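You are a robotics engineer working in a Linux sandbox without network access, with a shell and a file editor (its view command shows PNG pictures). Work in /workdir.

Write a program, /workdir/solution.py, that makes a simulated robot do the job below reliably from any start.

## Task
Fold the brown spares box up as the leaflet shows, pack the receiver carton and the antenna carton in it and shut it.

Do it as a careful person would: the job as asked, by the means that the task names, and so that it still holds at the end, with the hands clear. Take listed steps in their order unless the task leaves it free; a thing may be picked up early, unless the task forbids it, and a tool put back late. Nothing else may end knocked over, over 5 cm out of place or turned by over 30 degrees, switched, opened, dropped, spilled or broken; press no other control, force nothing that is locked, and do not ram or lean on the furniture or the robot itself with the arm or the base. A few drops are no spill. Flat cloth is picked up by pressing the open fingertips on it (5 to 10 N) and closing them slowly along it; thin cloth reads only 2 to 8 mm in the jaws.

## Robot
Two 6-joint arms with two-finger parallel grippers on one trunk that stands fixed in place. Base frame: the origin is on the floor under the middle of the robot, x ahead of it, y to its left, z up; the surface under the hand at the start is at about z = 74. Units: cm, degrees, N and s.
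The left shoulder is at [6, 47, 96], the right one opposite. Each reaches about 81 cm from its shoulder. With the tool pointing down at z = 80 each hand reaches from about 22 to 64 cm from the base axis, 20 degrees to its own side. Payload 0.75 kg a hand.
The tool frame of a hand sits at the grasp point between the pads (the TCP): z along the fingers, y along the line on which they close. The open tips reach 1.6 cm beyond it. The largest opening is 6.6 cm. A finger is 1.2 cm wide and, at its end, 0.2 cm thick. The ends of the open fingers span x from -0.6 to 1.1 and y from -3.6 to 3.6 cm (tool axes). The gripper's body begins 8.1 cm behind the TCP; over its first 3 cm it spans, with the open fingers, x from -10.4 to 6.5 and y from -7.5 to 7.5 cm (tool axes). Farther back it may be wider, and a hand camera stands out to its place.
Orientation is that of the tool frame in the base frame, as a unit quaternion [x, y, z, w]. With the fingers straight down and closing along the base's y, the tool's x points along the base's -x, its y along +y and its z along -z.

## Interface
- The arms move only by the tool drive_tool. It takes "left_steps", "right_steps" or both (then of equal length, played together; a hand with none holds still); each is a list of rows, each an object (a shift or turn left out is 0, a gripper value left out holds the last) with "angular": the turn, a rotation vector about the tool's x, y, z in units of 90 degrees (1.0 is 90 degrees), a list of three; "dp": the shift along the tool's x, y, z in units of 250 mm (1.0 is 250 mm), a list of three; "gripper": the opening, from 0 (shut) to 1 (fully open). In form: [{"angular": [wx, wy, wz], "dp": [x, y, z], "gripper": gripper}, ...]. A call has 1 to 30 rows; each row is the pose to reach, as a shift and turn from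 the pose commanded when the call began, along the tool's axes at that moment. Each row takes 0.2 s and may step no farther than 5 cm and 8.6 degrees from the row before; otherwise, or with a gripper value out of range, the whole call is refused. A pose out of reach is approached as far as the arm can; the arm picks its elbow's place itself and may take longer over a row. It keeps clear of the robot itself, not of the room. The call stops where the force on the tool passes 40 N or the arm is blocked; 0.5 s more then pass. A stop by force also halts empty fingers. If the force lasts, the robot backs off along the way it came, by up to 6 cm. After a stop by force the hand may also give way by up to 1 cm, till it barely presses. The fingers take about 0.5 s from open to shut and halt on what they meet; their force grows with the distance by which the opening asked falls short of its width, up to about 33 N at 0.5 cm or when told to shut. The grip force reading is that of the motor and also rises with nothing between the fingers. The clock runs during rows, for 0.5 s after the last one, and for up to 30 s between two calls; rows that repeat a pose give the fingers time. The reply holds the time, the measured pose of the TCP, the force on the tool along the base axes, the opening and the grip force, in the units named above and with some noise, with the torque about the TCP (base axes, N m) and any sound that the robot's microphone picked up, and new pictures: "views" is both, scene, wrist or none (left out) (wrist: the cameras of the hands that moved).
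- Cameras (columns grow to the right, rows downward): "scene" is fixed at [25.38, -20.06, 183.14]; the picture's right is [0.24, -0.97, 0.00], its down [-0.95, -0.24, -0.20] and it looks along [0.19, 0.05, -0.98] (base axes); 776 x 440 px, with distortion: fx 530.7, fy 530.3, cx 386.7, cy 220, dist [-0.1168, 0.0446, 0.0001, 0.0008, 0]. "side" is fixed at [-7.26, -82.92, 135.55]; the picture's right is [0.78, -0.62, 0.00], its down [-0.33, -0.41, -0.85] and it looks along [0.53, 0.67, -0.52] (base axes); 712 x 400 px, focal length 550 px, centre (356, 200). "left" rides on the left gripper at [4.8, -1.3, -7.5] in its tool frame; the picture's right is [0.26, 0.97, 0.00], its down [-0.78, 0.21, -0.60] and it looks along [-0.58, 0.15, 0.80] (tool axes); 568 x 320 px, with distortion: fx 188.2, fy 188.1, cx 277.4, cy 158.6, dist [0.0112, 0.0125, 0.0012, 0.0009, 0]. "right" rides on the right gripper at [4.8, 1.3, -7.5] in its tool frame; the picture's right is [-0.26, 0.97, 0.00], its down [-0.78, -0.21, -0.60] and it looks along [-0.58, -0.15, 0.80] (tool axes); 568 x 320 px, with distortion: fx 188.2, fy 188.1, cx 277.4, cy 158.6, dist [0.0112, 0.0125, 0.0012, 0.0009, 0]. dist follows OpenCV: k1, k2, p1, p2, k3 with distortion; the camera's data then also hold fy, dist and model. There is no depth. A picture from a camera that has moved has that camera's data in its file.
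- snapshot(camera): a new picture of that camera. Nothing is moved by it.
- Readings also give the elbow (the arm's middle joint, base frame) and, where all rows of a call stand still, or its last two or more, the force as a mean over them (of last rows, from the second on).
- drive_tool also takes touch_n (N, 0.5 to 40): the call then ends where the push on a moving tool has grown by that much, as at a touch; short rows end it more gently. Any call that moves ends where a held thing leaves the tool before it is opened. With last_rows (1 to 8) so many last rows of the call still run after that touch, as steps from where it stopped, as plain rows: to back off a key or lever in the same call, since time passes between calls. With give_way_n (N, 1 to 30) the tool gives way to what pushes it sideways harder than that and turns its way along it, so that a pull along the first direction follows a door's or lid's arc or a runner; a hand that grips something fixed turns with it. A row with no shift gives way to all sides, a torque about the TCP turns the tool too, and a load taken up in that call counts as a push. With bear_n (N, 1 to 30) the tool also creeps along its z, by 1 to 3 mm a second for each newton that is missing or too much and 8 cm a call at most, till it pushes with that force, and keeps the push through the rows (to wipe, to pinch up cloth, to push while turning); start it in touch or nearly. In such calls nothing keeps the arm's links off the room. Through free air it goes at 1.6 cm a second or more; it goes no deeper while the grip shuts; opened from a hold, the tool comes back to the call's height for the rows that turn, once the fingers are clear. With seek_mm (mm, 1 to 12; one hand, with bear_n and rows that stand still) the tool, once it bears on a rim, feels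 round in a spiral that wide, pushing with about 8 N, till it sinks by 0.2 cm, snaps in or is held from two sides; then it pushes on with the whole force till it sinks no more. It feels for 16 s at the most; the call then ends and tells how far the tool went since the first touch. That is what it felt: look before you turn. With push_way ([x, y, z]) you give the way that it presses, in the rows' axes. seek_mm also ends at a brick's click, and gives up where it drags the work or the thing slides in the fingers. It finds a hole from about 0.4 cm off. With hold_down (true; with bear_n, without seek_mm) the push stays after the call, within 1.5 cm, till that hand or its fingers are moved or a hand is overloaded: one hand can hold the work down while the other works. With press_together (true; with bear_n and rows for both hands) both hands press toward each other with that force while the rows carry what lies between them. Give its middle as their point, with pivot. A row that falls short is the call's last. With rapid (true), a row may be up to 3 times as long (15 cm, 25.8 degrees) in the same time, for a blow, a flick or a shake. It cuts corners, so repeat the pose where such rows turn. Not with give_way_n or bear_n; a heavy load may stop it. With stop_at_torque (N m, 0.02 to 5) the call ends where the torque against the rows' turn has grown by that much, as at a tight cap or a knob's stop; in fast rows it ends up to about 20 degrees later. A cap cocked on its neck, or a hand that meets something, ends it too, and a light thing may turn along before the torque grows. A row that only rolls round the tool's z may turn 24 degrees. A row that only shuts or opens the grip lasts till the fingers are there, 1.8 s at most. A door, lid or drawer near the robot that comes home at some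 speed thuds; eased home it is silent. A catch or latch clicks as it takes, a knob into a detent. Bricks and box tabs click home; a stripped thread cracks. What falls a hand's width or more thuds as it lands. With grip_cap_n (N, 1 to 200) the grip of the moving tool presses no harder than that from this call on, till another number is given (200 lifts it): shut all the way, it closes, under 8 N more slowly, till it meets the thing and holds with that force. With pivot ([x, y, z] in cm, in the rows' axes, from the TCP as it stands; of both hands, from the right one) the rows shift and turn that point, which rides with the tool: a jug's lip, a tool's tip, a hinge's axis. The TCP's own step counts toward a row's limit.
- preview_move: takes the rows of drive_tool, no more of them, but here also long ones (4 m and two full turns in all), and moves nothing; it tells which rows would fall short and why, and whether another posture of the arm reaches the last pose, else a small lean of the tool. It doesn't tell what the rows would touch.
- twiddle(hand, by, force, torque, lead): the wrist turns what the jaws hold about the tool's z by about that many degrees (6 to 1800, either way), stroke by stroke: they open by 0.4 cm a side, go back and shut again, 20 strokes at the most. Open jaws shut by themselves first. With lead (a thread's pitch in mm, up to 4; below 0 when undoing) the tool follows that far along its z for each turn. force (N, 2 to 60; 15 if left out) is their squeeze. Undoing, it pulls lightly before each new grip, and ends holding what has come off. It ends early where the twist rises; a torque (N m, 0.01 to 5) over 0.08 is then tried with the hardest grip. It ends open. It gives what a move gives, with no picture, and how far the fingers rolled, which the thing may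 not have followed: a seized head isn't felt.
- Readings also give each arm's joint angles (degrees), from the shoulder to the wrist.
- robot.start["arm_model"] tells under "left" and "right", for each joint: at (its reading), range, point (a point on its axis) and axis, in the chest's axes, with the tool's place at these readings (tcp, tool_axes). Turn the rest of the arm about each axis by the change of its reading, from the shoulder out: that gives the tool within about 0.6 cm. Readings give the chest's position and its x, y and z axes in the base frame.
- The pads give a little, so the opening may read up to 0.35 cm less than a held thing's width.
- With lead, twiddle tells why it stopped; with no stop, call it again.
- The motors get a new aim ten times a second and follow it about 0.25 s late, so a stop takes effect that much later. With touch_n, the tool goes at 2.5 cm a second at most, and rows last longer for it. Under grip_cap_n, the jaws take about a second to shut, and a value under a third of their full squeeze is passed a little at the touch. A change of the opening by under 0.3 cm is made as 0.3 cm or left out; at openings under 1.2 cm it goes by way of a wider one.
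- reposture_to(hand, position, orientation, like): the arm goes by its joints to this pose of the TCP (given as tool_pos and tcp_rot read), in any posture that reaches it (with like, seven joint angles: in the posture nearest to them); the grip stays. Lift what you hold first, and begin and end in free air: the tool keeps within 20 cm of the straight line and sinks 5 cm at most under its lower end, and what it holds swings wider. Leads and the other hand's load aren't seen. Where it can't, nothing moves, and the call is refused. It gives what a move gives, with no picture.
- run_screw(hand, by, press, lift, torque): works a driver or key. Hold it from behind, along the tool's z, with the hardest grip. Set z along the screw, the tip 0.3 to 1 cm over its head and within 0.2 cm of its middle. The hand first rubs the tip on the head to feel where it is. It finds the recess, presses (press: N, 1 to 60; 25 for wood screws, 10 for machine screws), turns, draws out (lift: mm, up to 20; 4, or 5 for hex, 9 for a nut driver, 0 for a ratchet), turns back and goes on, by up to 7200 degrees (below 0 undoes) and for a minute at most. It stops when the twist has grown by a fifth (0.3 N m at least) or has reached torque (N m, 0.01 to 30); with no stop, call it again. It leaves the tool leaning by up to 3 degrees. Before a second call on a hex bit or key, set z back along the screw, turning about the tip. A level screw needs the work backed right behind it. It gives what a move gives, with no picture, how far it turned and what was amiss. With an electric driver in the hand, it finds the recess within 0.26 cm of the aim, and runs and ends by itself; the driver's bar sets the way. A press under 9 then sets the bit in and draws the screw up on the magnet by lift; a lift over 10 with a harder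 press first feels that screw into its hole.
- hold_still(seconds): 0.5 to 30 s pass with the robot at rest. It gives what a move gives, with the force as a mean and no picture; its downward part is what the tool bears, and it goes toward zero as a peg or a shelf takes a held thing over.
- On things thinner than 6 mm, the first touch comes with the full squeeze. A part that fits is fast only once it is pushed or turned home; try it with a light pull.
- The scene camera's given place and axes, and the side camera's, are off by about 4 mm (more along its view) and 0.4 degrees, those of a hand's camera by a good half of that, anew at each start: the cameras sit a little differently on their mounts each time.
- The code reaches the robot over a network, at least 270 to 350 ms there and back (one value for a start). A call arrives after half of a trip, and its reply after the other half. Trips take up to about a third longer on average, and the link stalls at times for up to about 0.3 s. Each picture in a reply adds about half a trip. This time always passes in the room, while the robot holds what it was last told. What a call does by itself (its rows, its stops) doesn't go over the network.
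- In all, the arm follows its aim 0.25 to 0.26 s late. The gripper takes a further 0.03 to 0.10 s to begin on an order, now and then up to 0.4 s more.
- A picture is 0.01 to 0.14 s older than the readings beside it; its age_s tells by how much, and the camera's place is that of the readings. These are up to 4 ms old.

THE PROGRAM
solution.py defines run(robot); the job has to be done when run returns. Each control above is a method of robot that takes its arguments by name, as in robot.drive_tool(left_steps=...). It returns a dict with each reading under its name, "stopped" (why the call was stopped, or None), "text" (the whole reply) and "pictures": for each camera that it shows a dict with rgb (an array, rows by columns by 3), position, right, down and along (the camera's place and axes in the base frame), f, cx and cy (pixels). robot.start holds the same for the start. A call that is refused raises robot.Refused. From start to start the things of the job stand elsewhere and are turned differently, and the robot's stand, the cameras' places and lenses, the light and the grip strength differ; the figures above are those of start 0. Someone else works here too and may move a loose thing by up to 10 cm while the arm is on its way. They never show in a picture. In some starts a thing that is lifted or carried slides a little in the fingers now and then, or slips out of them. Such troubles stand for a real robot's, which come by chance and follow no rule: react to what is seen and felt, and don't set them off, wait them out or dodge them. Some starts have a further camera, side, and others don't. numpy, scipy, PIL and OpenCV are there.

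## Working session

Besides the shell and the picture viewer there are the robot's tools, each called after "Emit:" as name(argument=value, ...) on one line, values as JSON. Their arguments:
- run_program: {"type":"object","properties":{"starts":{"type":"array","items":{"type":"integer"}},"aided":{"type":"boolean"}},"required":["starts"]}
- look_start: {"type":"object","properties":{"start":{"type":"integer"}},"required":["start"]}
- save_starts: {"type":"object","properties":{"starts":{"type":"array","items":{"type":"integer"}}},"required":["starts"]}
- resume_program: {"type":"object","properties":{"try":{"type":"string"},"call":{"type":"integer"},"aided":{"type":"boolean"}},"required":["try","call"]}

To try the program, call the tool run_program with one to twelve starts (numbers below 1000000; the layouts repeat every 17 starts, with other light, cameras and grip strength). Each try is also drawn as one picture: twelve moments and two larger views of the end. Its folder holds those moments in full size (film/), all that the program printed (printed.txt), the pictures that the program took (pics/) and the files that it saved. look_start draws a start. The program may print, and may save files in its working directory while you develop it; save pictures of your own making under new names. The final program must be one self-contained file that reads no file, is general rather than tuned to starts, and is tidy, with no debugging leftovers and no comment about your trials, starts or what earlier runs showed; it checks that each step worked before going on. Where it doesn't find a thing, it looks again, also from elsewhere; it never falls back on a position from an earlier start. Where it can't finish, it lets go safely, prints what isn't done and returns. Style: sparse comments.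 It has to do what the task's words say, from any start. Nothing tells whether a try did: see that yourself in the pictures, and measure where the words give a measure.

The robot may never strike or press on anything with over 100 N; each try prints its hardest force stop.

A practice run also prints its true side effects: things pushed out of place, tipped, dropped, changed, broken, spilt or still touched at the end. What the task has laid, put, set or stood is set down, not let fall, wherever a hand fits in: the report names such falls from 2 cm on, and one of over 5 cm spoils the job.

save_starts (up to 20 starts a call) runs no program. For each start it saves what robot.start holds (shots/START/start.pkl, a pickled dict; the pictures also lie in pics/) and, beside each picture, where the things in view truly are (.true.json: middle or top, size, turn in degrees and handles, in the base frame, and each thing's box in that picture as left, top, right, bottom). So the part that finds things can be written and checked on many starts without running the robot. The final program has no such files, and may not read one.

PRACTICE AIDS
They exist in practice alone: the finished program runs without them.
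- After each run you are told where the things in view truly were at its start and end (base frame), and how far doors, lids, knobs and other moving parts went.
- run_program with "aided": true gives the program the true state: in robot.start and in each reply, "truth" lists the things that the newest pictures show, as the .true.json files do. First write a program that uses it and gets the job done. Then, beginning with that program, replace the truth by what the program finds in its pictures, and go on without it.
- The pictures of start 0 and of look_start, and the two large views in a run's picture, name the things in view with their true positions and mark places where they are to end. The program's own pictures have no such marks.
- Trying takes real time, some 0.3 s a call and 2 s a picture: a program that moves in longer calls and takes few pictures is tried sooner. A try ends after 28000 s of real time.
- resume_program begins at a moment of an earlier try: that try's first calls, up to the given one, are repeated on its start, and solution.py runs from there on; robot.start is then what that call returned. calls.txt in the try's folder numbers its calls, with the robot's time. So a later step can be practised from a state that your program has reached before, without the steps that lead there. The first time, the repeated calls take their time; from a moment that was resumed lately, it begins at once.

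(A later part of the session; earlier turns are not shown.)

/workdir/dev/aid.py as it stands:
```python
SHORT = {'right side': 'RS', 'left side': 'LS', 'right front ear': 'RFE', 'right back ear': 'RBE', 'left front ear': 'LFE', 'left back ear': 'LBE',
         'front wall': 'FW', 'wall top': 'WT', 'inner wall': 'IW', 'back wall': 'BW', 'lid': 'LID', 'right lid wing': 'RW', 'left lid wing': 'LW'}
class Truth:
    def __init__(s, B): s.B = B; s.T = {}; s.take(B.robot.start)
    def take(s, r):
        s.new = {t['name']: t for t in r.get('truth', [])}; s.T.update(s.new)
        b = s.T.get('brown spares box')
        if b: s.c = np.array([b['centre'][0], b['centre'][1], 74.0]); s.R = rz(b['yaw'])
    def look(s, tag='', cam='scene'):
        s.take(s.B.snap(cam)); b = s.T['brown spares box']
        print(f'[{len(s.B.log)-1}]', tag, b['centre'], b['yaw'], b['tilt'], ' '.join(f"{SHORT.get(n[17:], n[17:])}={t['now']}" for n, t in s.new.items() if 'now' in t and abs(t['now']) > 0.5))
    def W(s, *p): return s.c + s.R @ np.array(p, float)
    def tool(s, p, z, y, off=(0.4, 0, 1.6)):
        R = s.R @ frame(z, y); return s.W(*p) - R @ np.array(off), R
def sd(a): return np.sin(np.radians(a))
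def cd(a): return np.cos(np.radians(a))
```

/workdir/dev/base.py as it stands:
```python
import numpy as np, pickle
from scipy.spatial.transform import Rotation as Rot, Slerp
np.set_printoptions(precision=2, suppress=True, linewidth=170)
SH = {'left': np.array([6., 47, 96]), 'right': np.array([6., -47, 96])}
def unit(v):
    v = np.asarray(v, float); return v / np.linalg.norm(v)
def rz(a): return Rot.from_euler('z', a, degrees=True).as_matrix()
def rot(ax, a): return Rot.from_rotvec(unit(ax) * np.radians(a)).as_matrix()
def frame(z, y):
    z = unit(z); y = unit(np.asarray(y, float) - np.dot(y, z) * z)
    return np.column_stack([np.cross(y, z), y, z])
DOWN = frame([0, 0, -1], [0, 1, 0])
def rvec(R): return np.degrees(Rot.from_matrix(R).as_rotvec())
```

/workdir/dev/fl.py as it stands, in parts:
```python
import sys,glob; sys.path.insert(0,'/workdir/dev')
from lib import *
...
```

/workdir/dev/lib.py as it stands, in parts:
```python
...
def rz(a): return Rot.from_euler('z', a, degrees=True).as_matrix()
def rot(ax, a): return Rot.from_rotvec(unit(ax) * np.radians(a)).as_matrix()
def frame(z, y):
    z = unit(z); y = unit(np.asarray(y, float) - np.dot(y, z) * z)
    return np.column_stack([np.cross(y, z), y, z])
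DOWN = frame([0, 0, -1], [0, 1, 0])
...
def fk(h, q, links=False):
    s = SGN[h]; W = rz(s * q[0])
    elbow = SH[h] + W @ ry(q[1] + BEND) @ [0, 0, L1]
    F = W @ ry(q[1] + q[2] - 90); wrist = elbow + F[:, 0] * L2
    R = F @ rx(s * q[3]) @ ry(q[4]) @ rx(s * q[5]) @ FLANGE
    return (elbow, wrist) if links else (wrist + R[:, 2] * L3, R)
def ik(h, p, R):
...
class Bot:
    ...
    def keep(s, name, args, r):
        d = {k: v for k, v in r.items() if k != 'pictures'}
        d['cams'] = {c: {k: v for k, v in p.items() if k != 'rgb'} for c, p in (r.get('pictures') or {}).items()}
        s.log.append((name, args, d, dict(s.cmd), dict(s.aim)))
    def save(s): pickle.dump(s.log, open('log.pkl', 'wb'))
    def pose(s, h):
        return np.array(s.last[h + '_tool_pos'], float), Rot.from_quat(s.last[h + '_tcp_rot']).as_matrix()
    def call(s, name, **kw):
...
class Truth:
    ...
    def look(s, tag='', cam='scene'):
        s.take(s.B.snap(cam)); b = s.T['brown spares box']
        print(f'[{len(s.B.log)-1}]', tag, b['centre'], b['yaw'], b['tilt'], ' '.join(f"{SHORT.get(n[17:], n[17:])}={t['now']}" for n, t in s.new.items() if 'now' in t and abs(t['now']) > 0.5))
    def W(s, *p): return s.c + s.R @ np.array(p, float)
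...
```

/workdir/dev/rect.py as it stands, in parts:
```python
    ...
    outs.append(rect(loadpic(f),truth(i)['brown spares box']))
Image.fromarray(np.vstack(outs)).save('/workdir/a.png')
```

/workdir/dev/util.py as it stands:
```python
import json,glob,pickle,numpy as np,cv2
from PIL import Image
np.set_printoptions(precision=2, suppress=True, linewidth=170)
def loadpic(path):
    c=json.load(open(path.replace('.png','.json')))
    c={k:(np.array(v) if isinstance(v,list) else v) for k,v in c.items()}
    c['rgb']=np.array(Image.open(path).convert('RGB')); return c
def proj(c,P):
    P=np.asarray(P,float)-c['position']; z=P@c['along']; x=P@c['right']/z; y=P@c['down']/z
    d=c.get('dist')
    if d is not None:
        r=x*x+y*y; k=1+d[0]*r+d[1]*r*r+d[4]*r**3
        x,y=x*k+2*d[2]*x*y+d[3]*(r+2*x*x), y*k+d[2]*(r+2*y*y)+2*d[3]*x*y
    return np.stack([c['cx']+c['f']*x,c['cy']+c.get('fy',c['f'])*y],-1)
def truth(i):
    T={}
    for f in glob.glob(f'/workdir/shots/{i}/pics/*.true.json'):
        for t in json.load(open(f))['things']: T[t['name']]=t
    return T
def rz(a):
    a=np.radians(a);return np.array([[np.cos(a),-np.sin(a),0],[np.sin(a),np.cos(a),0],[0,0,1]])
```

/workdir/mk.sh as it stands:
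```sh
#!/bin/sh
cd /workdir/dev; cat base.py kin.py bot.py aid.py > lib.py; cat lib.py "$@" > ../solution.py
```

Emit:
resume_program(try="runs/013_start11", call=78, aided=true)

```text
start 11: the program ran to its end; ended at 245 s after 78 calls; force stops 2, the hardest at 41 N; side effects: spares box front is still touched; picture: runs/014_start11/film.png
truly, at the start (base frame, cm): brown spares box middle [39.7, -22.0, 74.1], turned 168.0 degrees; receiver carton middle [33.0, 17.8, 74.8], turned 72.0 degrees; brown spares box inside top [39.7, -22.1, 74.3], turned 168.0 degrees; antenna carton middle [43.0, 18.7, 74.8], turned -116.0 degrees; brown spares box inner wall middle [43.3, -4.5, 74.1], turned to -0.0 degrees (shut 90.0, open 0.0); brown spares box right front ear middle [31.2, -8.7, 74.1], turned to -0.0 degrees (shut 90.0, open 0.0); brown spares box wall top middle [42.7, -7.5, 74.1], turned to -0.0 degrees (shut 90.0, open 0.0); brown spares box right side middle [28.9, -19.7, 74.1], turned to -0.0 degrees (shut 90.0, open 0.0); brown spares box front wall middle [42.0, -10.7, 74.1], turned to -0.0 degrees (shut 90.0, open 0.0); grey cell spacer middle [49.0, 38.5, 75.0], turned -90.0 degrees; brown spares box left front ear middle [52.7, -13.1, 74.1], turned to -0.0 degrees (shut 90.0, open 0.0); brown spares box right back ear middle [26.7, -30.8, 74.1], turned to 0.0 degrees (shut 90.0, open 0.0); blue pack lid middle [57.7, 38.5, 75.7], turned -90.0 degrees; box leaflet middle [66.7, -6.4, 87.3], turned -97.0 degrees; brown spares box left side middle [50.5, -24.2, 74.1], turned to -0.0 degrees (shut 90.0, open 0.0); brown spares box back wall middle [37.4, -33.2, 74.1], turned to -0.0 degrees (shut 90.0, open 0.0)
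truly, at the end (base frame, cm): brown spares box middle [46.8, -21.7, 74.2], turned -168.0 degrees; receiver carton middle [33.0, 17.8, 74.8], turned 72.0 degrees; brown spares box inside top [46.9, -21.8, 74.3], turned -168.0 degrees; antenna carton middle [43.0, 18.7, 74.8], turned -116.0 degrees; brown spares box front wall middle [44.4, -10.4, 74.1], turned to 0.0 degrees (shut 90.0, open 0.0); brown spares box wall top middle [43.7, -7.3, 74.2], turned to 0.5 degrees (shut 90.0, open 0.0); brown spares box inner wall middle [43.0, -4.2, 74.2], turned to 0.0 degrees (shut 90.0, open 0.0); brown spares box right side middle [39.1, -23.4, 77.0], turned to 95.1 degrees (shut 90.0, open 0.0); brown spares box right front ear middle [35.0, -13.5, 77.2], turned to -40.6 degrees (shut 90.0, open 0.0); brown spares box left front ear middle [55.2, -8.3, 74.2], turned to 0.8 degrees (shut 90.0, open 0.0); brown spares box right back ear middle [39.5, -34.1, 77.2], turned to -40.7 degrees (shut 90.0, open 0.0); brown spares box left side middle [57.6, -19.3, 74.2], turned to 0.5 degrees (shut 90.0, open 0.0); brown spares box back wall middle [49.3, -32.9, 74.2], turned to -0.0 degrees (shut 90.0, open 0.0); brown spares box left back ear middle [60.0, -30.3, 74.2], turned to 0.4 degrees (shut 90.0, open 0.0); brown spares box right lid wing middle [42.1, -46.1, 74.2], turned to 0.1 degrees (shut 90.0, open 0.0); box leaflet middle [70.5, -5.2, 87.3], turned -87.0 degrees
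truly, parts that move: brown spares box inner wall turns from 90 (shut) to 0 (open) degrees: -0 at the start, -0.1 to 0.1 on the way, 0 at the end; brown spares box right front ear turns from 90 (shut) to 0 (open) degrees: -0 at the start, -76.9 to -0 on the way, -40.6 at the end; brown spares box wall top turns from 90 (shut) to 0 (open) degrees: -0 at the start, -0.1 to 0.8 on the way, 0.5 at the end; brown spares box right side turns from 90 (shut) to 0 (open) degrees: -0 at the start, -0 to 162.5 on the way, 95.1 at the end; brown spares box front wall turns from 90 (shut) to 0 (open) degrees: -0 at the start, -0 to 0.6 on the way, 0 at the end; brown spares box left front ear turns from 90 (shut) to 0 (open) degrees: -0 at the start, -0 to 0.8 on the way, 0.8 at the end; brown spares box right back ear turns from 90 (shut) to 0 (open) degrees: 0 at the start, -77.2 to 0.1 on the way, -40.7 at the end; brown spares box left side turns from 90 (shut) to 0 (open) degrees: -0 at the start, -0 to 1.4 on the way, 0.5 at the end
24 21.1 [43.0, -21.9, 74.2] 179.0 0 RS=112.6 FW=0.6 LS=0.8
[29] 15 M=[ 0.05 -0.01  0.06] F=[-4.64 -3.68 -3.8 ] w=0.21 20.5 [43.1, -22.2, 74.2] -179.0 0 RS=102.5
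[31] 0 M=[ 0.01 -0.   -0.02] F=[-4.76 -3.12 -3.8 ] w=0.21 21.2 [43.0, -22.4, 74.3] -177.0 1 RS=87.3
[33] -15 M=[ 0.05 -0.04 -0.05] F=[-4.98 -3.34 -4.6 ] w=0.21 20.9 [42.6, -22.3, 74.4] -174.0 1 RS=72.7
[35] 0 M=[-0.07  0.09 -0.09] F=[5.55 3.04 1.9 ] w=0.21 20.8 [42.7, -22.2, 74.4] -172.0 1 RS=87.0
[37] 15 M=[ 0.08  0.13 -0.11] F=[6.91 2.46 1.3 ] w=0.21 21.5 [42.9, -22.4, 74.3] -171.0 1 RS=101.7 LS=0.7
[39] 30 M=[-0.12  0.28 -0.16] F=[8.58 1.78 3.9 ] w=0.21 21.1 [43.3, -22.5, 74.2] -170.0 0 RS=116.1
[41] 45 M=[ 0.11  0.65 -0.09] F=[10.87  2.35  6.5 ] w=0.24 21.3 [43.8, -22.5, 74.1] -169.0 0 RS=127.0 LS=0.6
[46] rest [43.8, -22.5, 74.2] -167.0 0 RS=75.4
[52] held [44.0, -22.9, 74.2] -168.0 0 RS=75.3
[55] 90 [ 8.39 -1.18  4.47] M=[-0.01  0.05 -0.09] F=[6.79 2.13 1.8 ] w=3.03 0.1 [44.0, -22.9, 74.1] -168.0 0 RS=89.8
[57] 105 [ 7.41 -1.19  4.4 ] M=[-0.01  0.05 -0.07] F=[8.26 1.82 1.3 ] w=3.06 1.4 [44.0, -22.9, 74.1] -168.0 0 RS=103.3
[59] 120 [ 6.24 -1.2   4.02] M=[-0.    0.04 -0.13] F=[10.39  1.27  1.5 ] w=3.06 1.5 [44.0, -22.9, 74.1] -168.0 0 RS=119.6
[61] 135 [ 5.28 -1.15  3.39] M=[-0.05  0.01 -0.13] F=[8.99 0.44 2.9 ] w=3.09 1.4 [44.0, -22.9, 74.1] -168.0 0 RS=134.3
[63] 150 [ 4.79 -1.16  2.93] M=[ 0.14 -0.46 -0.11] F=[14.2   1.89 11.6 ] w=3.24 4.8 [44.0, -22.9, 74.1] -168.0 0 RS=143.2 RFE=-13.1 RBE=-13.1
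[65] 160 [ 4.19 -1.2   2.57] M=[ 0.23 -0.84 -0.05] F=[18.69  3.29 24.4 ] w=3.36 7.5 [44.3, -22.7, 74.1] -167.0 0 WT=0.6 RS=148.6 RFE=-25.5 RBE=-25.7
  STOP stopped in row 3 (right hand): the force on the tool passed its limit at 40 N (t
[67] 170 [ 3.57 -1.26  2.5 ] M=[-0.01 -0.09  0.01] F=[-1.38 -0.19  4.6 ] w=3.48 1.6 [45.2, -22.3, 74.1] -166.0 0 WT=0.8 RS=149.6 RFE=-34.8 RBE=-35.2
[69] 178 [ 3.56 -1.34  2.13] M=[ 0.23 -0.58 -0.16] F=[16.51  5.47 30.5 ] w=3.63 5.0 [45.9, -22.0, 74.1] -167.0 0 WT=0.6 RS=156.0 RFE=-51.5 LFE=0.8 RBE=-51.4
  STOP stopped in row 3 (right hand): the force on the tool passed its limit at 41 N (t
[71] 178 [ 3.5  -1.3   1.76] M=[ 0.08 -0.19 -0.02] F=[-0.85 -1.45  5.3 ] w=3.48 1.4 [46.5, -21.7, 74.1] -167.0 0 WT=0.6 RS=160.6 RFE=-73.2 LFE=0.8 RBE=-73.5
[73] 178 [ 3.69 -1.27  1.62] M=[ 0.12 -0.34  0.11] F=[12.26  3.33 21.2 ] w=3.75 3.1 [46.9, -21.6, 74.1] -168.0 0 RS=162.5 RFE=-76.9 RBE=-77.2 LFE=0.8
[78] rest [46.8, -21.7, 74.2] -168.0 0 RS=95.1 RFE=-40.6 LFE=0.8 RBE=-40.7
```

```bash
cd /workdir; head -14 runs/014_start11/printed.txt | cut -c1-220
```

```text
[7] M=[-0.03  0.29 -0.17] F=[ 8.26  4.69 16.5 ] w=3.36 0.1 [41.3, -21.7, 74.1] 174.0 0 RS=58.5 LS=0.6
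[9] M=[ 0.21  0.14 -0.05] F=[ 3.22 -0.97 15.  ] w=2.97 0.0 [41.3, -21.7, 74.1] 174.0 0 RS=58.6 LS=0.6
[11] M=[ 0.04  0.27 -0.2 ] F=[ 5.47  3.49 15.2 ] w=2.43 0.1 [41.3, -21.7, 74.1] 174.0 0 RS=64.6 LS=0.6
[13] M=[ 0.    0.24 -0.07] F=[ 6.45  4.6  14.4 ] w=1.98 0.1 [41.3, -21.6, 74.1] 174.0 0 RS=69.0 LS=0.6
[15] M=[-0.02  0.29 -0.09] F=[ 7.06  4.56 15.5 ] w=1.44 0.1 [41.3, -21.6, 74.1] 174.0 0 RS=74.8 LS=0.6
[17] M=[-0.06  0.17 -0.08] F=[ 5.98  4.35 13.4 ] w=1.02 0.2 [41.3, -21.6, 74.1] 174.0 0 RS=78.7 LS=0.6
[19] M=[-0.12  0.13 -0.14] F=[ 7.27  5.49 15.  ] w=0.21 21.0 [41.5, -21.5, 74.1] 175.0 0 RS=88.7 LS=0.6
[21] 15 M=[ 0.15  0.3  -0.04] F=[3.86 1.74 2.9 ] w=0.21 21.5 [41.8, -21.6, 74.4] 176.0 1 RS=99.5 LS=1.3
[23] 30 M=[-0.15  0.51 -0.2 ] F=[6.85 3.79 4.9 ] w=0.24 20.9 [42.2, -21.7, 74.3] 177.0 1 RS=111.4 LS=1.0
[25] 45 M=[ 0.14  1.23 -0.23] F=[7.95 3.12 9.5 ] w=0.24 20.8 [42.7, -21.7, 74.2] 178.0 1 RS=125.2 LS=0.8
[27] 30 M=[-0.26  0.14  0.01] F=[-3.18 -3.61 -0.9 ] w=0.24 21.1 [43.0, -21.9, 74.2] 179.0 0 RS=112.6 FW=0.6 LS=0.8
[29] 15 M=[ 0.05 -0.01  0.06] F=[-4.64 -3.68 -3.8 ] w=0.21 20.5 [43.1, -22.2, 74.2] -179.0 0 RS=102.5
[31] 0 M=[ 0.01 -0.   -0.02] F=[-4.76 -3.12 -3.8 ] w=0.21 21.2 [43.0, -22.4, 74.3] -177.0 1 RS=87.3
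[33] -15 M=[ 0.05 -0.04 -0.05] F=[-4.98 -3.34 -4.6 ] w=0.21 20.9 [42.6, -22.3, 74.4] -174.0 1 RS=72.7
```

View /workdir/runs/014_start11/film.png

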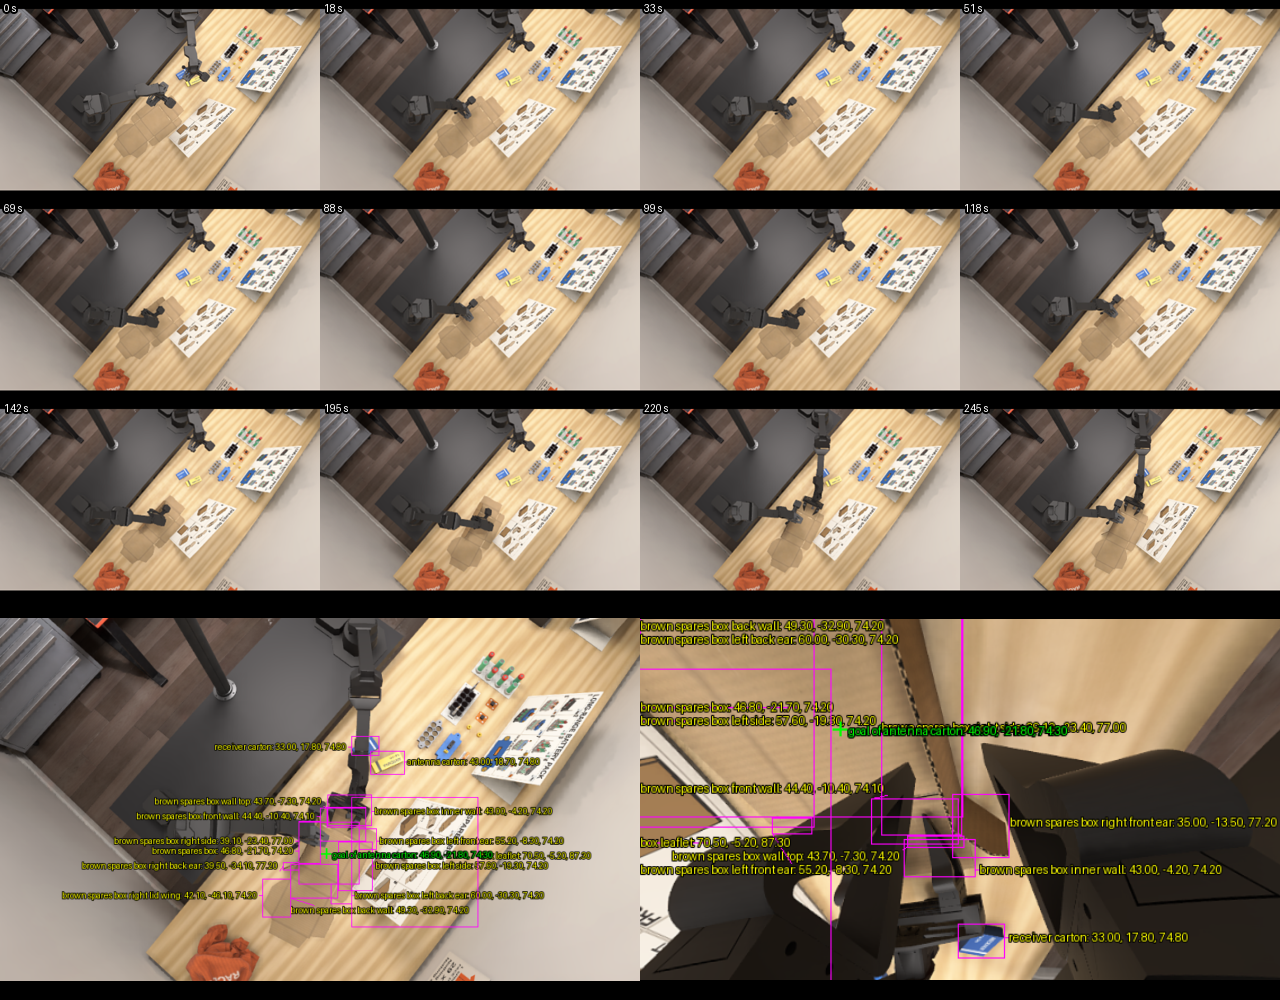

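```bash
cd /workdir
cat > dev/t.py <<'E'
import sys; sys.path.insert(0,'/workdir/dev')
from util import *
rows=[]
X0,X1,Y0,Y1,S=5,80,-75,65,2.7
for i in range(17):
    T=truth(i); g=lambda n:(T[n]['centre'][:2],T[n]['yaw']) if n in T else None
    print(i,g('brown spares box'),g('receiver carton'),g('antenna carton'),'L',g('box leaflet'),'sp',g('grey cell spacer'))
    c=loadpic(f'/workdir/shots/{i}/pics/000_scene.png')
    xs=np.arange(X1,X0,-1/S);ys=np.arange(Y1,Y0,-1/S);X,Y=np.meshgrid(xs,ys,indexing='ij')
    uv=proj(c,np.stack([X,Y,X*0+74.2],-1)).astype(np.float32)
    im=cv2.remap(c['rgb'],uv[...,0],uv[...,1],cv2.INTER_AREA)
    for x in (20,40,60): cv2.line(im,(0,int((X1-x)*S)),(8,int((X1-x)*S)),(255,0,255),1)
    cv2.drawMarker(im,(int(Y1*S),int((X1-40)*S)),(255,0,255),0,10); cv2.putText(im,str(i),(5,20),0,.7,(255,0,255),2)
    rows.append(im)
rows+= [rows[0]*0]*3
Image.fromarray(np.vstack([np.hstack(rows[k:k+4]) for k in range(0,20,4)])).save('/workdir/a.png')
E
python3 dev/t.py
```

```text
0 ([45.5, -20.2], -155.0) ([38.3, 13.6], 153.0) ([53.7, 14.5], 139.0) L None sp None
1 ([31.5, -18.0], -158.0) ([28.6, 20.9], -101.0) ([39.1, 15.0], 54.0) L ([64.9, -13.7], -97.0) sp None
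2 ([47.4, -14.1], -164.0) ([35.0, 14.5], 133.0) ([45.8, 18.1], -105.0) L None sp ([54.0, 38.5], -90.0)
3 ([37.5, -23.3], 169.0) ([28.2, 14.7], -81.0) ([43.1, 16.7], -75.0) L ([66.0, -17.5], -90.0) sp ([49.0, 33.5], -90.0)
4 ([47.3, -31.6], 166.0) ([34.9, 8.1], -129.0) ([45.0, 4.9], 84.0) L None sp ([54.0, 28.5], -90.0)
5 ([49.6, -15.7], 179.0) ([38.9, 11.6], 9.0) ([53.1, 12.2], -152.0) L None sp None
6 ([40.8, -3.2], 145.0) ([31.0, 24.7], 65.0) ([43.6, 30.9], -27.0) L None sp ([49.0, 48.5], -90.0)
7 ([46.0, -11.4], -175.0) ([38.5, 20.7], -95.0) ([50.5, 18.5], 127.0) L None sp ([54.0, 38.5], -90.0)
8 ([35.1, -14.1], -164.0) ([30.6, 17.0], -62.0) ([41.8, 20.4], -101.0) L None sp ([49.0, 38.5], -90.0)
9 ([33.4, -16.7], 155.0) ([33.4, 16.0], -8.0) ([39.6, 7.6], 2.0) L None sp None
10 ([40.5, 1.8], 164.0) ([33.3, 29.1], -5.0) ([49.5, 30.0], -103.0) L None sp None
11 ([39.7, -22.0], 168.0) ([33.0, 17.8], 72.0) ([43.0, 18.7], -116.0) L ([66.7, -6.4], -97.0) sp ([49.0, 38.5], -90.0)
12 ([33.3, -8.1], 145.0) ([25.2, 24.2], -62.0) ([36.9, 29.8], 119.0) L None sp ([44.0, 48.5], -90.0)
13 ([42.0, -10.6], 151.0) ([38.2, 15.1], 54.0) ([61.6, 17.6], -127.0) L None sp None
14 ([34.6, -10.9], 158.0) ([28.8, 16.6], 61.0) ([42.6, 17.2], 126.0) L None sp None
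15 ([38.7, -27.5], 165.0) ([31.3, 11.1], 61.0) ([44.9, 13.2], 51.0) L None sp None
16 ([35.4, -11.6], 152.0) ([29.6, 16.3], -32.0) ([41.7, 23.9], -109.0) L None sp None
```

View /workdir/a.png

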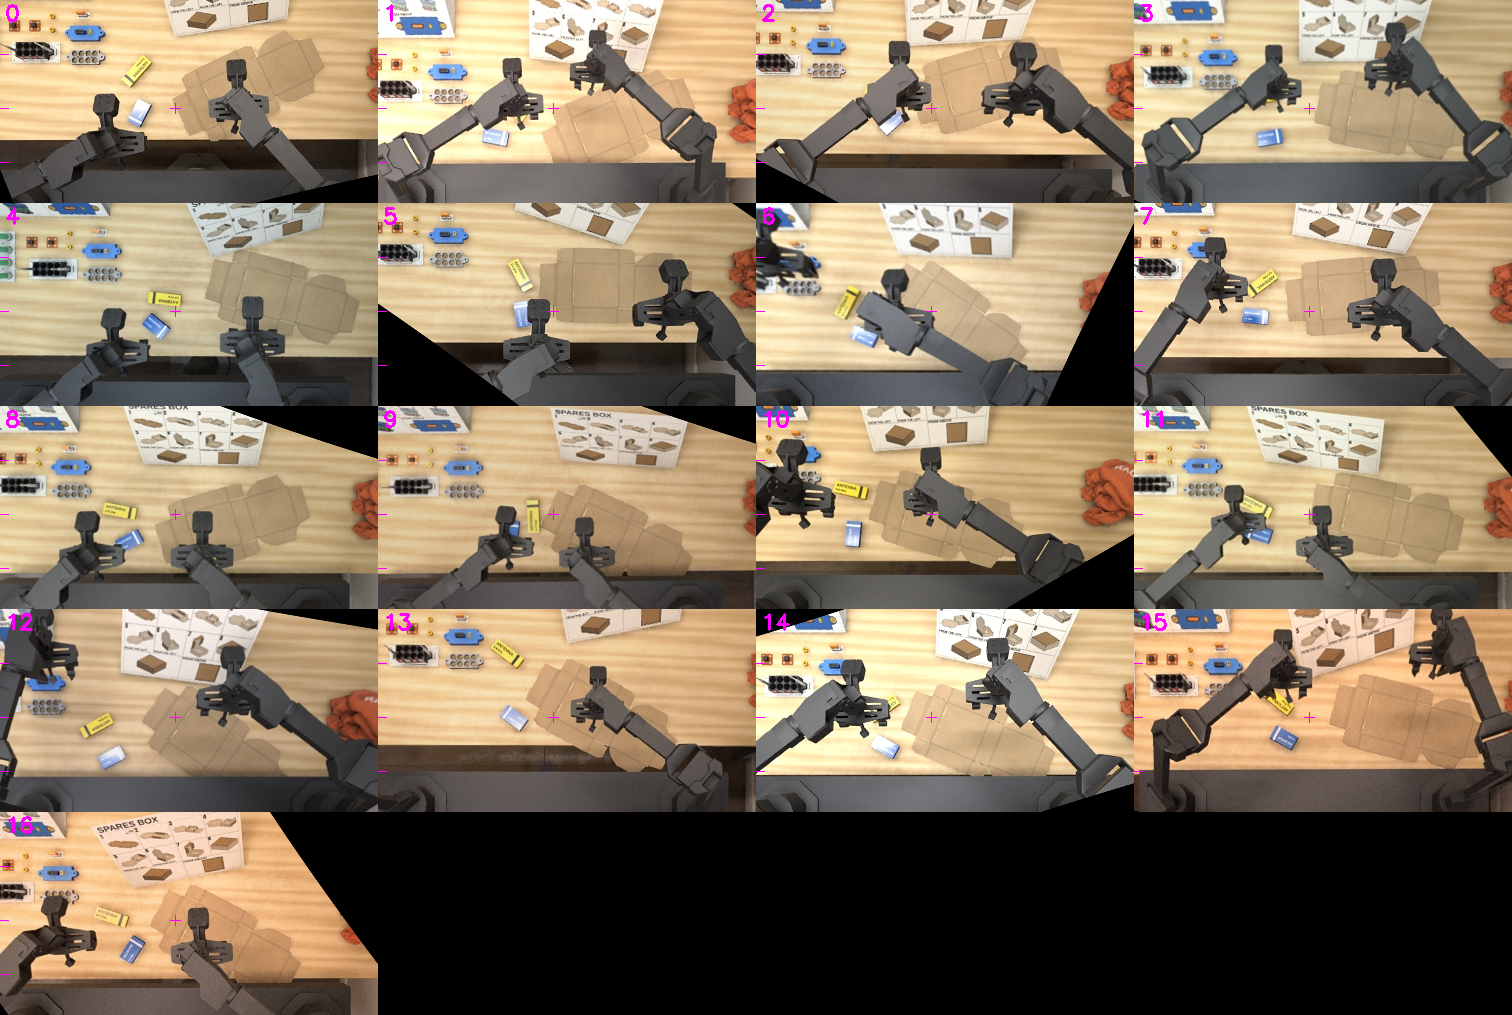

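```bash
cd /workdir
cat > dev/t.py <<'E'
import sys; sys.path.insert(0,'/workdir/dev')
from util import *
from scipy.spatial.transform import Rotation as Rot
# space carving of the hand in tool axes
g=np.mgrid[-12:9:.4,-10:10.1:.4,-24:3:.4]; P=g.reshape(3,-1).T
votes=np.zeros(len(P));n=np.zeros(len(P))
import os
items=[]
for i in range(17):
    s=pickle.load(open(f'/workdir/shots/{i}/start.pkl','rb'))
    for c in ('scene','side'):
        if c in s['pictures']: items.append((s,s['pictures'][c]))
for s,c in items:
    im=c['rgb'].astype(float); dark=(im.max(2)<0.5*np.percentile(im.max(2),80))&((im[...,0]-im[...,2])<0.3*im[...,0]+8)
    c={k:np.array(v) if isinstance(v,list) else v for k,v in c.items()}
    for h in ('left','right'):
        R=Rot.from_quat(s[h+'_tcp_rot']).as_matrix(); Q=P.copy()
        if h=='left': Q[:,1]*=-1
        uv=np.round(proj(c,Q@R.T+s[h+'_tool_pos'])).astype(int); ok=(uv[:,0]>=0)&(uv[:,1]>=0)&(uv[:,0]<im.shape[1])&(uv[:,1]<im.shape[0])
        n+=ok; votes[ok]+=dark[uv[ok,1],uv[ok,0]]
V=(votes/np.maximum(n,1)).reshape(g.shape[1:])
out=[]
for ax in (1,0):
    m=V.max(ax); m=np.clip((m-.6)/.35,0,1); im=cv2.resize((255-255*m).astype(np.uint8).T,None,fx=10,fy=10,interpolation=0); im=cv2.cvtColor(im,8)
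    o=(-12,-10)[ax==0]
    for v in range(-10,10,2): cv2.line(im,(int((v-o)*25+5),0),(int((v-o)*25+5),700),(255,0,0) if v==0 else (150,200,255),1); cv2.putText(im,str(v),(int((v-o)*25+7),12),0,.4,(255,0,0))
    for v in range(-24,3,2): cv2.line(im,(0,int((v+24)*25+5)),(600,int((v+24)*25+5)),(150,200,255),1); cv2.putText(im,str(v),(0,int((v+24)*25+5)),0,.4,(255,0,0))
    out.append(im)
s=pickle.load(open('/workdir/shots/0/start.pkl','rb'))
out.append(cv2.resize(s['pictures']['side']['rgb'][0:170,260:400],(560,680),interpolation=2))
Image.fromarray(np.hstack(out)).save('/workdir/a.png')
E
python3 dev/t.py
```

```text
(no output)
```

View /workdir/a.png

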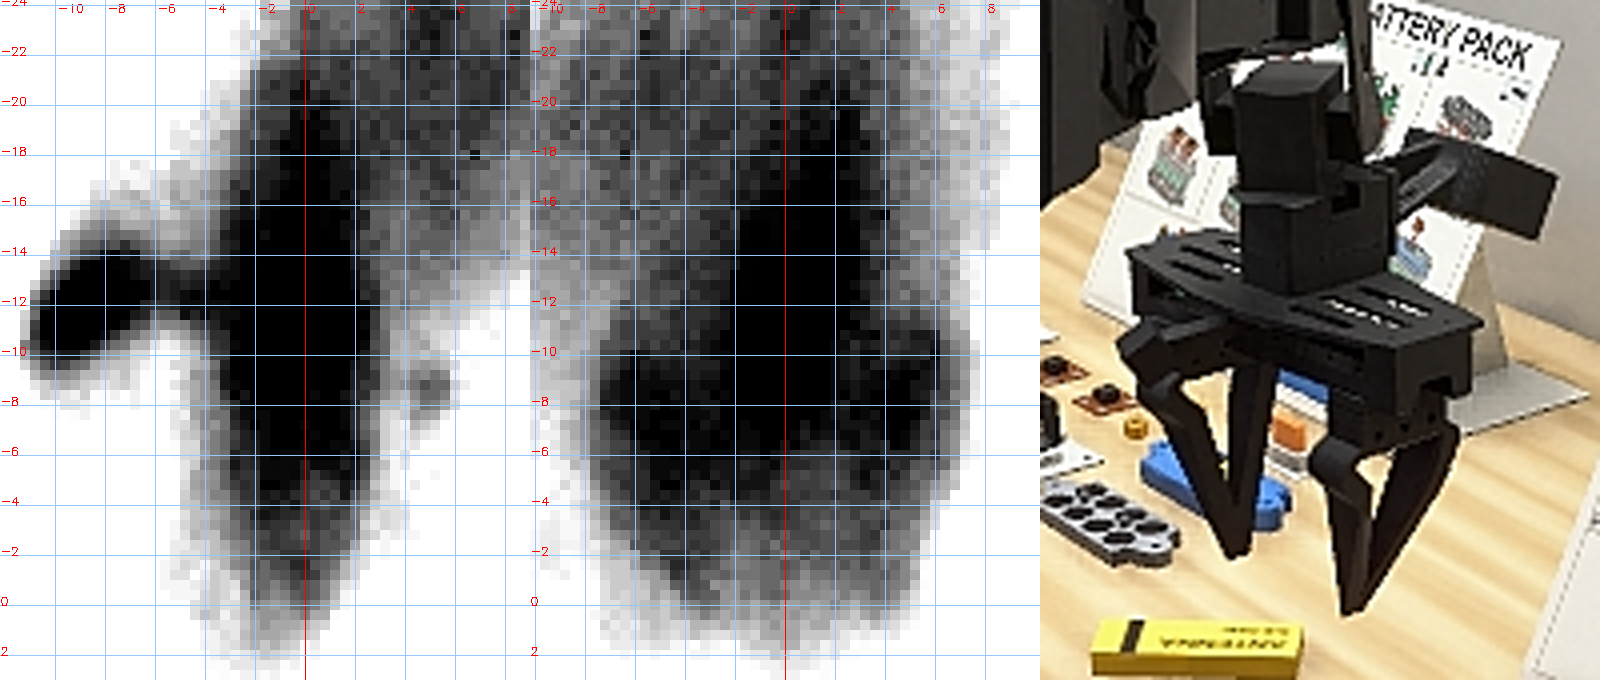

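```bash
cd /workdir
cat > dev/st.py <<'E'
def sd(a): return np.sin(np.radians(a))
def cd(a): return np.cos(np.radians(a))
def td(a): return np.tan(np.radians(a))
X, Y, Z = np.eye(3)
OPEN = 6.6
class Stopped(Exception): pass
def lean(ax, ay, jaw): return frame([-td(ax), -td(ay), -1], [jaw[0], jaw[1], 0])
class Hand:
    def __init__(s, B, T, h): s.B, s.T, s.h = B, T, h
    @property
    def w(s): return s.B.last[s.h + '_grip_width']
    def tip(s, k=0):
        p, R = s.B.pose(s.h); return s.T.R.T @ (p + R @ [0.4, k * s.w / 2, 1.6] - s.T.c)
    def at(s, P, R, k=0, w=None, grip=None, F=(0, 0, 0), **o):
        if grip is not None: o['g'] = grip / OPEN
        if w is None: w = s.w if grip is None else grip
        R = s.T.R @ R
        return s.T.W(*P) - R @ [0.4, k * w / 2, 1.6], R, {**o, 'F': s.T.R @ np.array(F, float)}
    def go(s, *way, **kw):
        r = s.B.go(**{s.h: list(way)}, **kw)
        if r['stopped']: raise Stopped(r['stopped'])
        return r
    def travel(s, p, R, o={}, z=88):
        p0, R0, _ = s.B.aim[s.h]; up = lambda p: np.append(p[:2], max(p[2], z))
        qa, qb = ik(s.h, up(p0), R0), ik(s.h, up(p), R)
        n = int(max(np.linalg.norm(up(p) - up(p0)) / 6, np.abs(qb - qa).max() / 10)) + 1
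        way = [(up(p0), R0)] + [fk(s.h, qa + (qb - qa) * i / n) for i in range(1, n + 1)]
        way = [(np.append(a[:2], max(a[2], z)), b) for a, b in way]
        way[-1] += (o,)
        s.go(*way, (p, R), hold=2, free=True)
    def land(s, P, R, k=0, force=2):
        s.go(s.at(np.add(P, 1.2 * Z), R, k), v=1, hold=2, free=True)
        s.go(s.at(np.add(P, -0.3 * Z), R, k), v=.5, hold=1)
        p, Rm = s.B.pose(s.h); s.B.aim[s.h] = (p, Rm, -3 * Z)
        s.go(s.at(s.tip(k), R, k, F=-force * Z), hold=1)
    def lift(s, dz=2):
        p, R = s.B.pose(s.h); s.go((p, R), (p + dz * Z, s.B.aim[s.h][1]), v=1)
class Job:
    def __init__(s, robot):
        s.B = Bot(robot); s.T = Truth(s.B); s.L, s.R = (Hand(s.B, s.T, h) for h in ('left', 'right'))
    def park(s, H):
        H.travel(np.array([32, 30 if H is s.L else -34, 98.]), DOWN)
    def hold(s, H, P, R, w=1.5, force=15):
        H.travel(*H.at(np.add(P, 8 * Z), R, grip=w)); H.land(P, R, force=force)
    def drag(s, goal, yaw):
        H, T = s.R, s.T
        R = lean(0, 0, (1, 0)); s.hold(H, (0, 3, 0.3), R, OPEN, 8)
        P = H.tip(); T.c = np.array([*goal, 74.]); T.R = rz(yaw)
        H.go(H.at(P, R, F=-8 * Z), v=1, w=2, hold=2); H.lift()
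    def pinch(s, H, edge, out, jaw, span, top=42):
        out = np.array([*out, 0.]); k = np.sign(np.dot(out[:2], jaw)); axis = np.cross(out, Z)
        ori = lambda f: rot(axis, f) @ lean(0, 0, jaw)
        w = span + 0.4; P = np.array([*edge, 0]) + 0.8 * out
        H.travel(*H.at(P + 7 * Z, ori(-7), k, grip=w)); H.land(P, ori(-7), k)
        H.go(H.at(H.tip(k) - 1.2 * out, ori(-7), k, F=-2 * out - 2 * Z, n=4), hold=1)
        P = H.tip(k); tq = []
        for f in np.arange(-6, 8, 0.75):
            H.go(H.at(P, ori(f), k, F=-12 * Z), hold=1)
            tq.append(-axis @ s.T.R.T @ s.B.last[H.h + '_ft_torque'])
            if tq[-1] > np.median(tq) + 0.45: break
        P = H.tip(-k); N = -15 * Z
        H.go(H.at(P, ori(f), -k, w - 0.15, grip=0, F=N), hold=3, grip_cap_n=11)
        s.T.look(f'squeeze {f} {H.tip(-k)} {H.w}', H.h)
        for a in np.linspace(0, top, 5)[1:]:
            P[2] = H.tip(-k)[2]; H.go(H.at(P, ori(f + a), -k, F=N), w=3)
        s.T.look(f' rolled {H.tip(-k)} {H.w}', H.h)
        P = H.tip(-k)
        H.go(H.at(P, ori(f + a), -k, grip=OPEN, F=-8 * Z, n=3), hold=1, grip_cap_n=200)
        H.go(H.at(P + 3 * Z - out, ori(f + a - 10), -k), H.at(P + 7 * Z, ori(0), -k), v=1.5)
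    def side(s, u):
        H = s.R; jaw = (-1, 0); k = -u; R = lean(0, 15, jaw); y = 3.5
        def way(a):
            r = 5.7 if a < 90 else 4.4; drop = 1.3 * (a < 90)
            return (u * (8.15 + r * cd(a) + .15 * sd(a)), y, 0.15 + r * sd(a) - .15 * cd(a) - drop)
        H.travel(*H.at((u * 14.6, y, 7), R, k, grip=4))
        H.go(H.at((u * 14.6, y, 0.6), R, k), v=1.5, hold=2, free=True)
        H.go(H.at(way(17), R, k, F=-3 * u * X), v=.5, hold=1)
        H.go(*[H.at(way(a), R, k, F=-3 * u * X) for a in (30, 45, 60)], v=.6, hold=1); s.T.look(f'carry {H.tip(k)}', H.h)
        for a in (90, 120, 132, 132): H.go(H.at(way(a - 10), R, k), H.at(way(a), R, k), v=1, hold=1, free=True) if a < 130 else H.go(H.at(way(a), R, k), hold=2, free=True)
        s.T.look(f'over {H.tip(k)}', H.h)
        H.go(*[H.at(way(a), R, k) for a in (120, 105, 90)], H.at((u * 10.7, y, 4.8), R, k), H.at((u * 10.7, y, 8), R, k), v=1.5)
        s.T.look('rest', H.h)
    def ear(s, H, u, v, jaw):
        R = lean(-15 * u, 18 * v, jaw); side = 77
        def way(a, off=0.5, t=2.6):
            e = 4.3 * cd(a) + off * sd(a); n = 4.3 * sd(a) - off * cd(a)
            return np.array([u * (8.15 + t * cd(side) - n * sd(side)), v * (8.35 + e), 0.15 + t * sd(side) + n * cd(side)])
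        P = way(0, 3.7); P[2] = 2.6
        H.travel(*H.at(P + 6 * Z, R, grip=0)); H.go(H.at(P, R), v=1.5, hold=1, free=True)
        H.go(*[H.at(way(a), R) for a in range(0, 91, 15)], v=1, hold=1, free=True)
        H.go(*[H.at(way(a), R) for a in (105, 120, 135)], v=1, hold=1, free=True)
        H.go(H.at(way(145), R), hold=3, free=True); s.T.look(f'ear {H.tip()} {way(145)}', H.h)
        H.go(*[H.at(way(a), R) for a in (130, 115, 100, 85, 70)], H.at(way(70) + 6 * Z, R), v=1.5)
E
cat > dev/e6.py <<'E'
def run(robot):
    J = Job(robot); L, R, T = J.L, J.R, J.T
    try:
        J.park(L); J.drag((39, -3), 180); J.park(R); T.look('dragged')
        J.pinch(R, (-13.85, 4), (-1, 0), (1, 0), 5.7); T.look('', 'right')
        J.pinch(R, (13.85, 4), (1, 0), (1, 0), 5.7); J.park(R); T.look()
        J.hold(L, (0, -6, 0.3), lean(0, -30, (1, 0)), force=18)
        J.side(-1); J.side(1)
        L.lift(); J.hold(L, (0, -12, 0.3), lean(0, -30, (-1, 0)))
        J.ear(R, 1, 1, (-1, 0)); J.ear(R, -1, 1, (-1, 0)); L.lift(); J.park(L); T.look()
        J.hold(R, (0, 2, 0.3), lean(0, 25, (-1, 0)))
        J.ear(L, 1, -1, (1, 0)); J.ear(L, -1, -1, (1, 0)); T.look()
    finally:
        J.B.save()
E
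./mk.sh st.py e6.py
```

```text
(no output)
```

Emit:
run_program(starts=[10], aided=true)

```text
start 10: the program crashed; ended at 139 s after 79 calls; force stops 1, the hardest at 43 N; side effects: spares box is still touched; spares box front is still touched; picture: runs/015_start10/film.png
truly, at the start (base frame, cm): brown spares box middle [40.5, 1.8, 74.1], turned 164.0 degrees; receiver carton middle [33.3, 29.1, 74.8], turned -5.0 degrees; brown spares box inside top [40.5, 1.6, 74.3], turned 164.0 degrees; antenna carton middle [49.5, 30.0, 74.8], turned -103.0 degrees; brown spares box back wall middle [37.4, -9.3, 74.1], turned to -0.0 degrees (shut 90.0, open 0.0); brown spares box right back ear middle [26.9, -6.0, 74.1], turned to 0.0 degrees (shut 90.0, open 0.0); brown spares box right side middle [29.9, 4.8, 74.1], turned to -0.0 degrees (shut 90.0, open 0.0); brown spares box left back ear middle [48.0, -12.1, 74.1], turned to 0.0 degrees (shut 90.0, open 0.0); brown spares box left side middle [51.1, -1.3, 74.1], turned to -0.0 degrees (shut 90.0, open 0.0); brown spares box lid middle [34.3, -19.9, 74.1], turned to 0.0 degrees (shut 90.0, open 0.0); brown spares box right lid wing middle [24.7, -17.5, 74.1], turned to 0.0 degrees (shut 90.0, open 0.0); brown spares box front wall middle [43.7, 12.8, 74.1], turned to -0.0 degrees (shut 90.0, open 0.0); brown spares box right front ear middle [33.1, 15.6, 74.1], turned to -0.0 degrees (shut 90.0, open 0.0); brown spares box wall top middle [44.6, 15.9, 74.1], turned to -0.0 degrees (shut 90.0, open 0.0); brown spares box left lid wing middle [43.8, -23.0, 74.1], turned to 0.0 degrees (shut 90.0, open 0.0); brown spares box left front ear middle [54.2, 9.5, 74.1], turned to -0.0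 degrees (shut 90.0, open 0.0)
truly, at the end (base frame, cm): brown spares box middle [21.3, 3.1, 80.0], turned 177.0 degrees; receiver carton middle [33.3, 29.1, 74.8], turned -5.0 degrees; brown spares box inside top [21.4, 2.9, 80.1], turned 177.0 degrees; antenna carton middle [49.5, 30.0, 74.8], turned -103.0 degrees; brown spares box front wall middle [21.6, 14.6, 79.7], turned to 1.3 degrees (shut 90.0, open 0.0); brown spares box wall top middle [21.7, 17.8, 79.7], turned to 0.1 degrees (shut 90.0, open 0.0); brown spares box left front ear middle [30.4, 14.0, 74.2], turned to 1.4 degrees (shut 90.0, open 0.0); brown spares box inner wall middle [21.8, 20.9, 79.7], turned to 0.1 degrees (shut 90.0, open 0.0); brown spares box left side middle [30.1, 2.7, 74.4], turned to 41.2 degrees (shut 90.0, open 0.0); brown spares box right front ear middle [13.5, 14.7, 87.2], turned to 0.1 degrees (shut 90.0, open 0.0); brown spares box right side middle [13.2, 3.4, 87.4], turned to 0.7 degrees (shut 90.0, open 0.0); brown spares box back wall middle [21.4, -8.4, 80.7], turned to 13.2 degrees (shut 90.0, open 0.0); brown spares box lid flap middle [24.5, -29.2, 85.1], turned to 0.1 degrees (shut 90.0, open 0.0); brown spares box left back ear middle [29.8, -8.5, 74.7], turned to 0.3 degrees (shut 90.0, open 0.0); brown spares box right back ear middle [12.9, -7.8, 87.7], turned to 0.4 degrees (shut 90.0, open 0.0); brown spares box lid middle [23.0, -19.0, 82.9], turned to 1.3 degrees (shut 90.0, open 0.0)
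truly, parts that move: brown spares box back wall turns from 90 (shut) to 0 (open) degrees: -0 at the start, -2.6 to 25.4 on the way, 13.2 at the end; brown spares box right back ear turns from 90 (shut) to 0 (open) degrees: 0 at the start, 0 to 0.4 on the way, 0.4 at the end; brown spares box right side turns from 90 (shut) to 0 (open) degrees: -0 at the start, -0 to 2.5 on the way, 0.7 at the end; brown spares box left back ear turns from 90 (shut) to 0 (open) degrees: 0 at the start, 0 to 0.3 on the way, 0.3 at the end; brown spares box left side turns from 90 (shut) to 0 (open) degrees: -0 at the start, -0 to 53.9 on the way, 41.2 at the end; brown spares box lid turns from 90 (shut) to 0 (open) degrees: 0 at the start, -1.1 to 7.8 on the way, 1.3 at the end; brown spares box right lid wing turns from 90 (shut) to 0 (open) degrees: 0 at the start, 0 to 0.2 on the way, 0.2 at the end; brown spares box front wall turns from 90 (shut) to 0 (open) degrees: -0 at the start, -0.1 to 1.3 on the way, 1.3 at the end
[9] dragged [39.1, -3.0, 74.1] 166.0 0 
[36] squeeze 7.5 [-8.41  4.35  0.37] 3.23 [39.8, -3.0, 74.1] 166.0 0 
[41]  rolled [-9.27  5.28  0.15] 0.0 [40.8, -2.7, 74.5] 167.0 2 BW=1.0 RS=2.5
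[44]  [44.2, -4.7, 87.0] 159.0 55 BW=-2.6 FW=0.7 RS=1.2 LID=-1.1
[68] squeeze 6.0 [7.44 3.1  0.1 ] 5.26 [25.8, 2.9, 79.0] 163.0 36 LS=36.2 BW=11.6 LFE=1.1 FW=0.9 LW=3.9 LID=5.5 RS=0.9
  NOTE ["right hand out of reach, approached as far as the arm can: row 5 (row 5: the arm would meet the robot's body; short by 1.5 cm and 1.0 degrees)"]
[73]  rolled [-1.29  3.93  1.06] 0.7 [19.1, 4.9, 85.3] 165.0 67 LS=26.9 BW=13.1 LFE=0.7 LW=1.0 LID=0.9 RS=0.7
[77]  [21.2, 3.5, 80.5] 178.0 38 LFE=0.6 LID=-1.1 LW=1.0 RS=0.7 LS=25.5
  NOTE ["left hand out of reach, approached as far as the arm can: row 21 (row 21: the arm would meet the robot's body; short by 0.8 cm and 0.0 degrees)"]
  NOTE ["left hand out of reach, approached as far as the arm can: row 7 (row 7: the arm would meet the robot's body; short by 1.1 cm and 0.0 degrees)"]
  STOP stopped in row 8 (left hand): the force on the tool passed its limit at 43 N (th
Traceback (most recent call last):
  File "solution.py", line 237, in run
    J.hold(L, (0, -6, 0.3), lean(0, -30, (1, 0)), force=18)
    ~~~~~~^^^^^^^^^^^^^^^^^^^^^^^^^^^^^^^^^^^^^^^^^^^^^^^^^
  File "solution.py", line 181, in hold
    H.travel(*H.at(np.add(P, 8 * Z), R, grip=w)); H.land(P, R, force=force)
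                                                  ~~~~~~^^^^^^^^^^^^^^^^^^^
  File "solution.py", line 169, in land
    s.go(s.at(np.add(P, 1.2 * Z), R, k), v=1, hold=2, free=True)
    ~~~~^^^^^^^^^^^^^^^^^^^^^^^^^^^^^^^^^^^^^^^^^^^^^^^^^^^^^^^^
  File "solution.py", line 158, in go
    if r['stopped']: raise Stopped(r['stopped'])
                     ^^^^^^^^^^^^^^^^^^^^^^^^^^^
<run_path>.Stopped: stopped in row 8 (left hand): the force on the tool passed its limit at 43 N (the readings are from after the stop); the commanded pose is now the measured one
```

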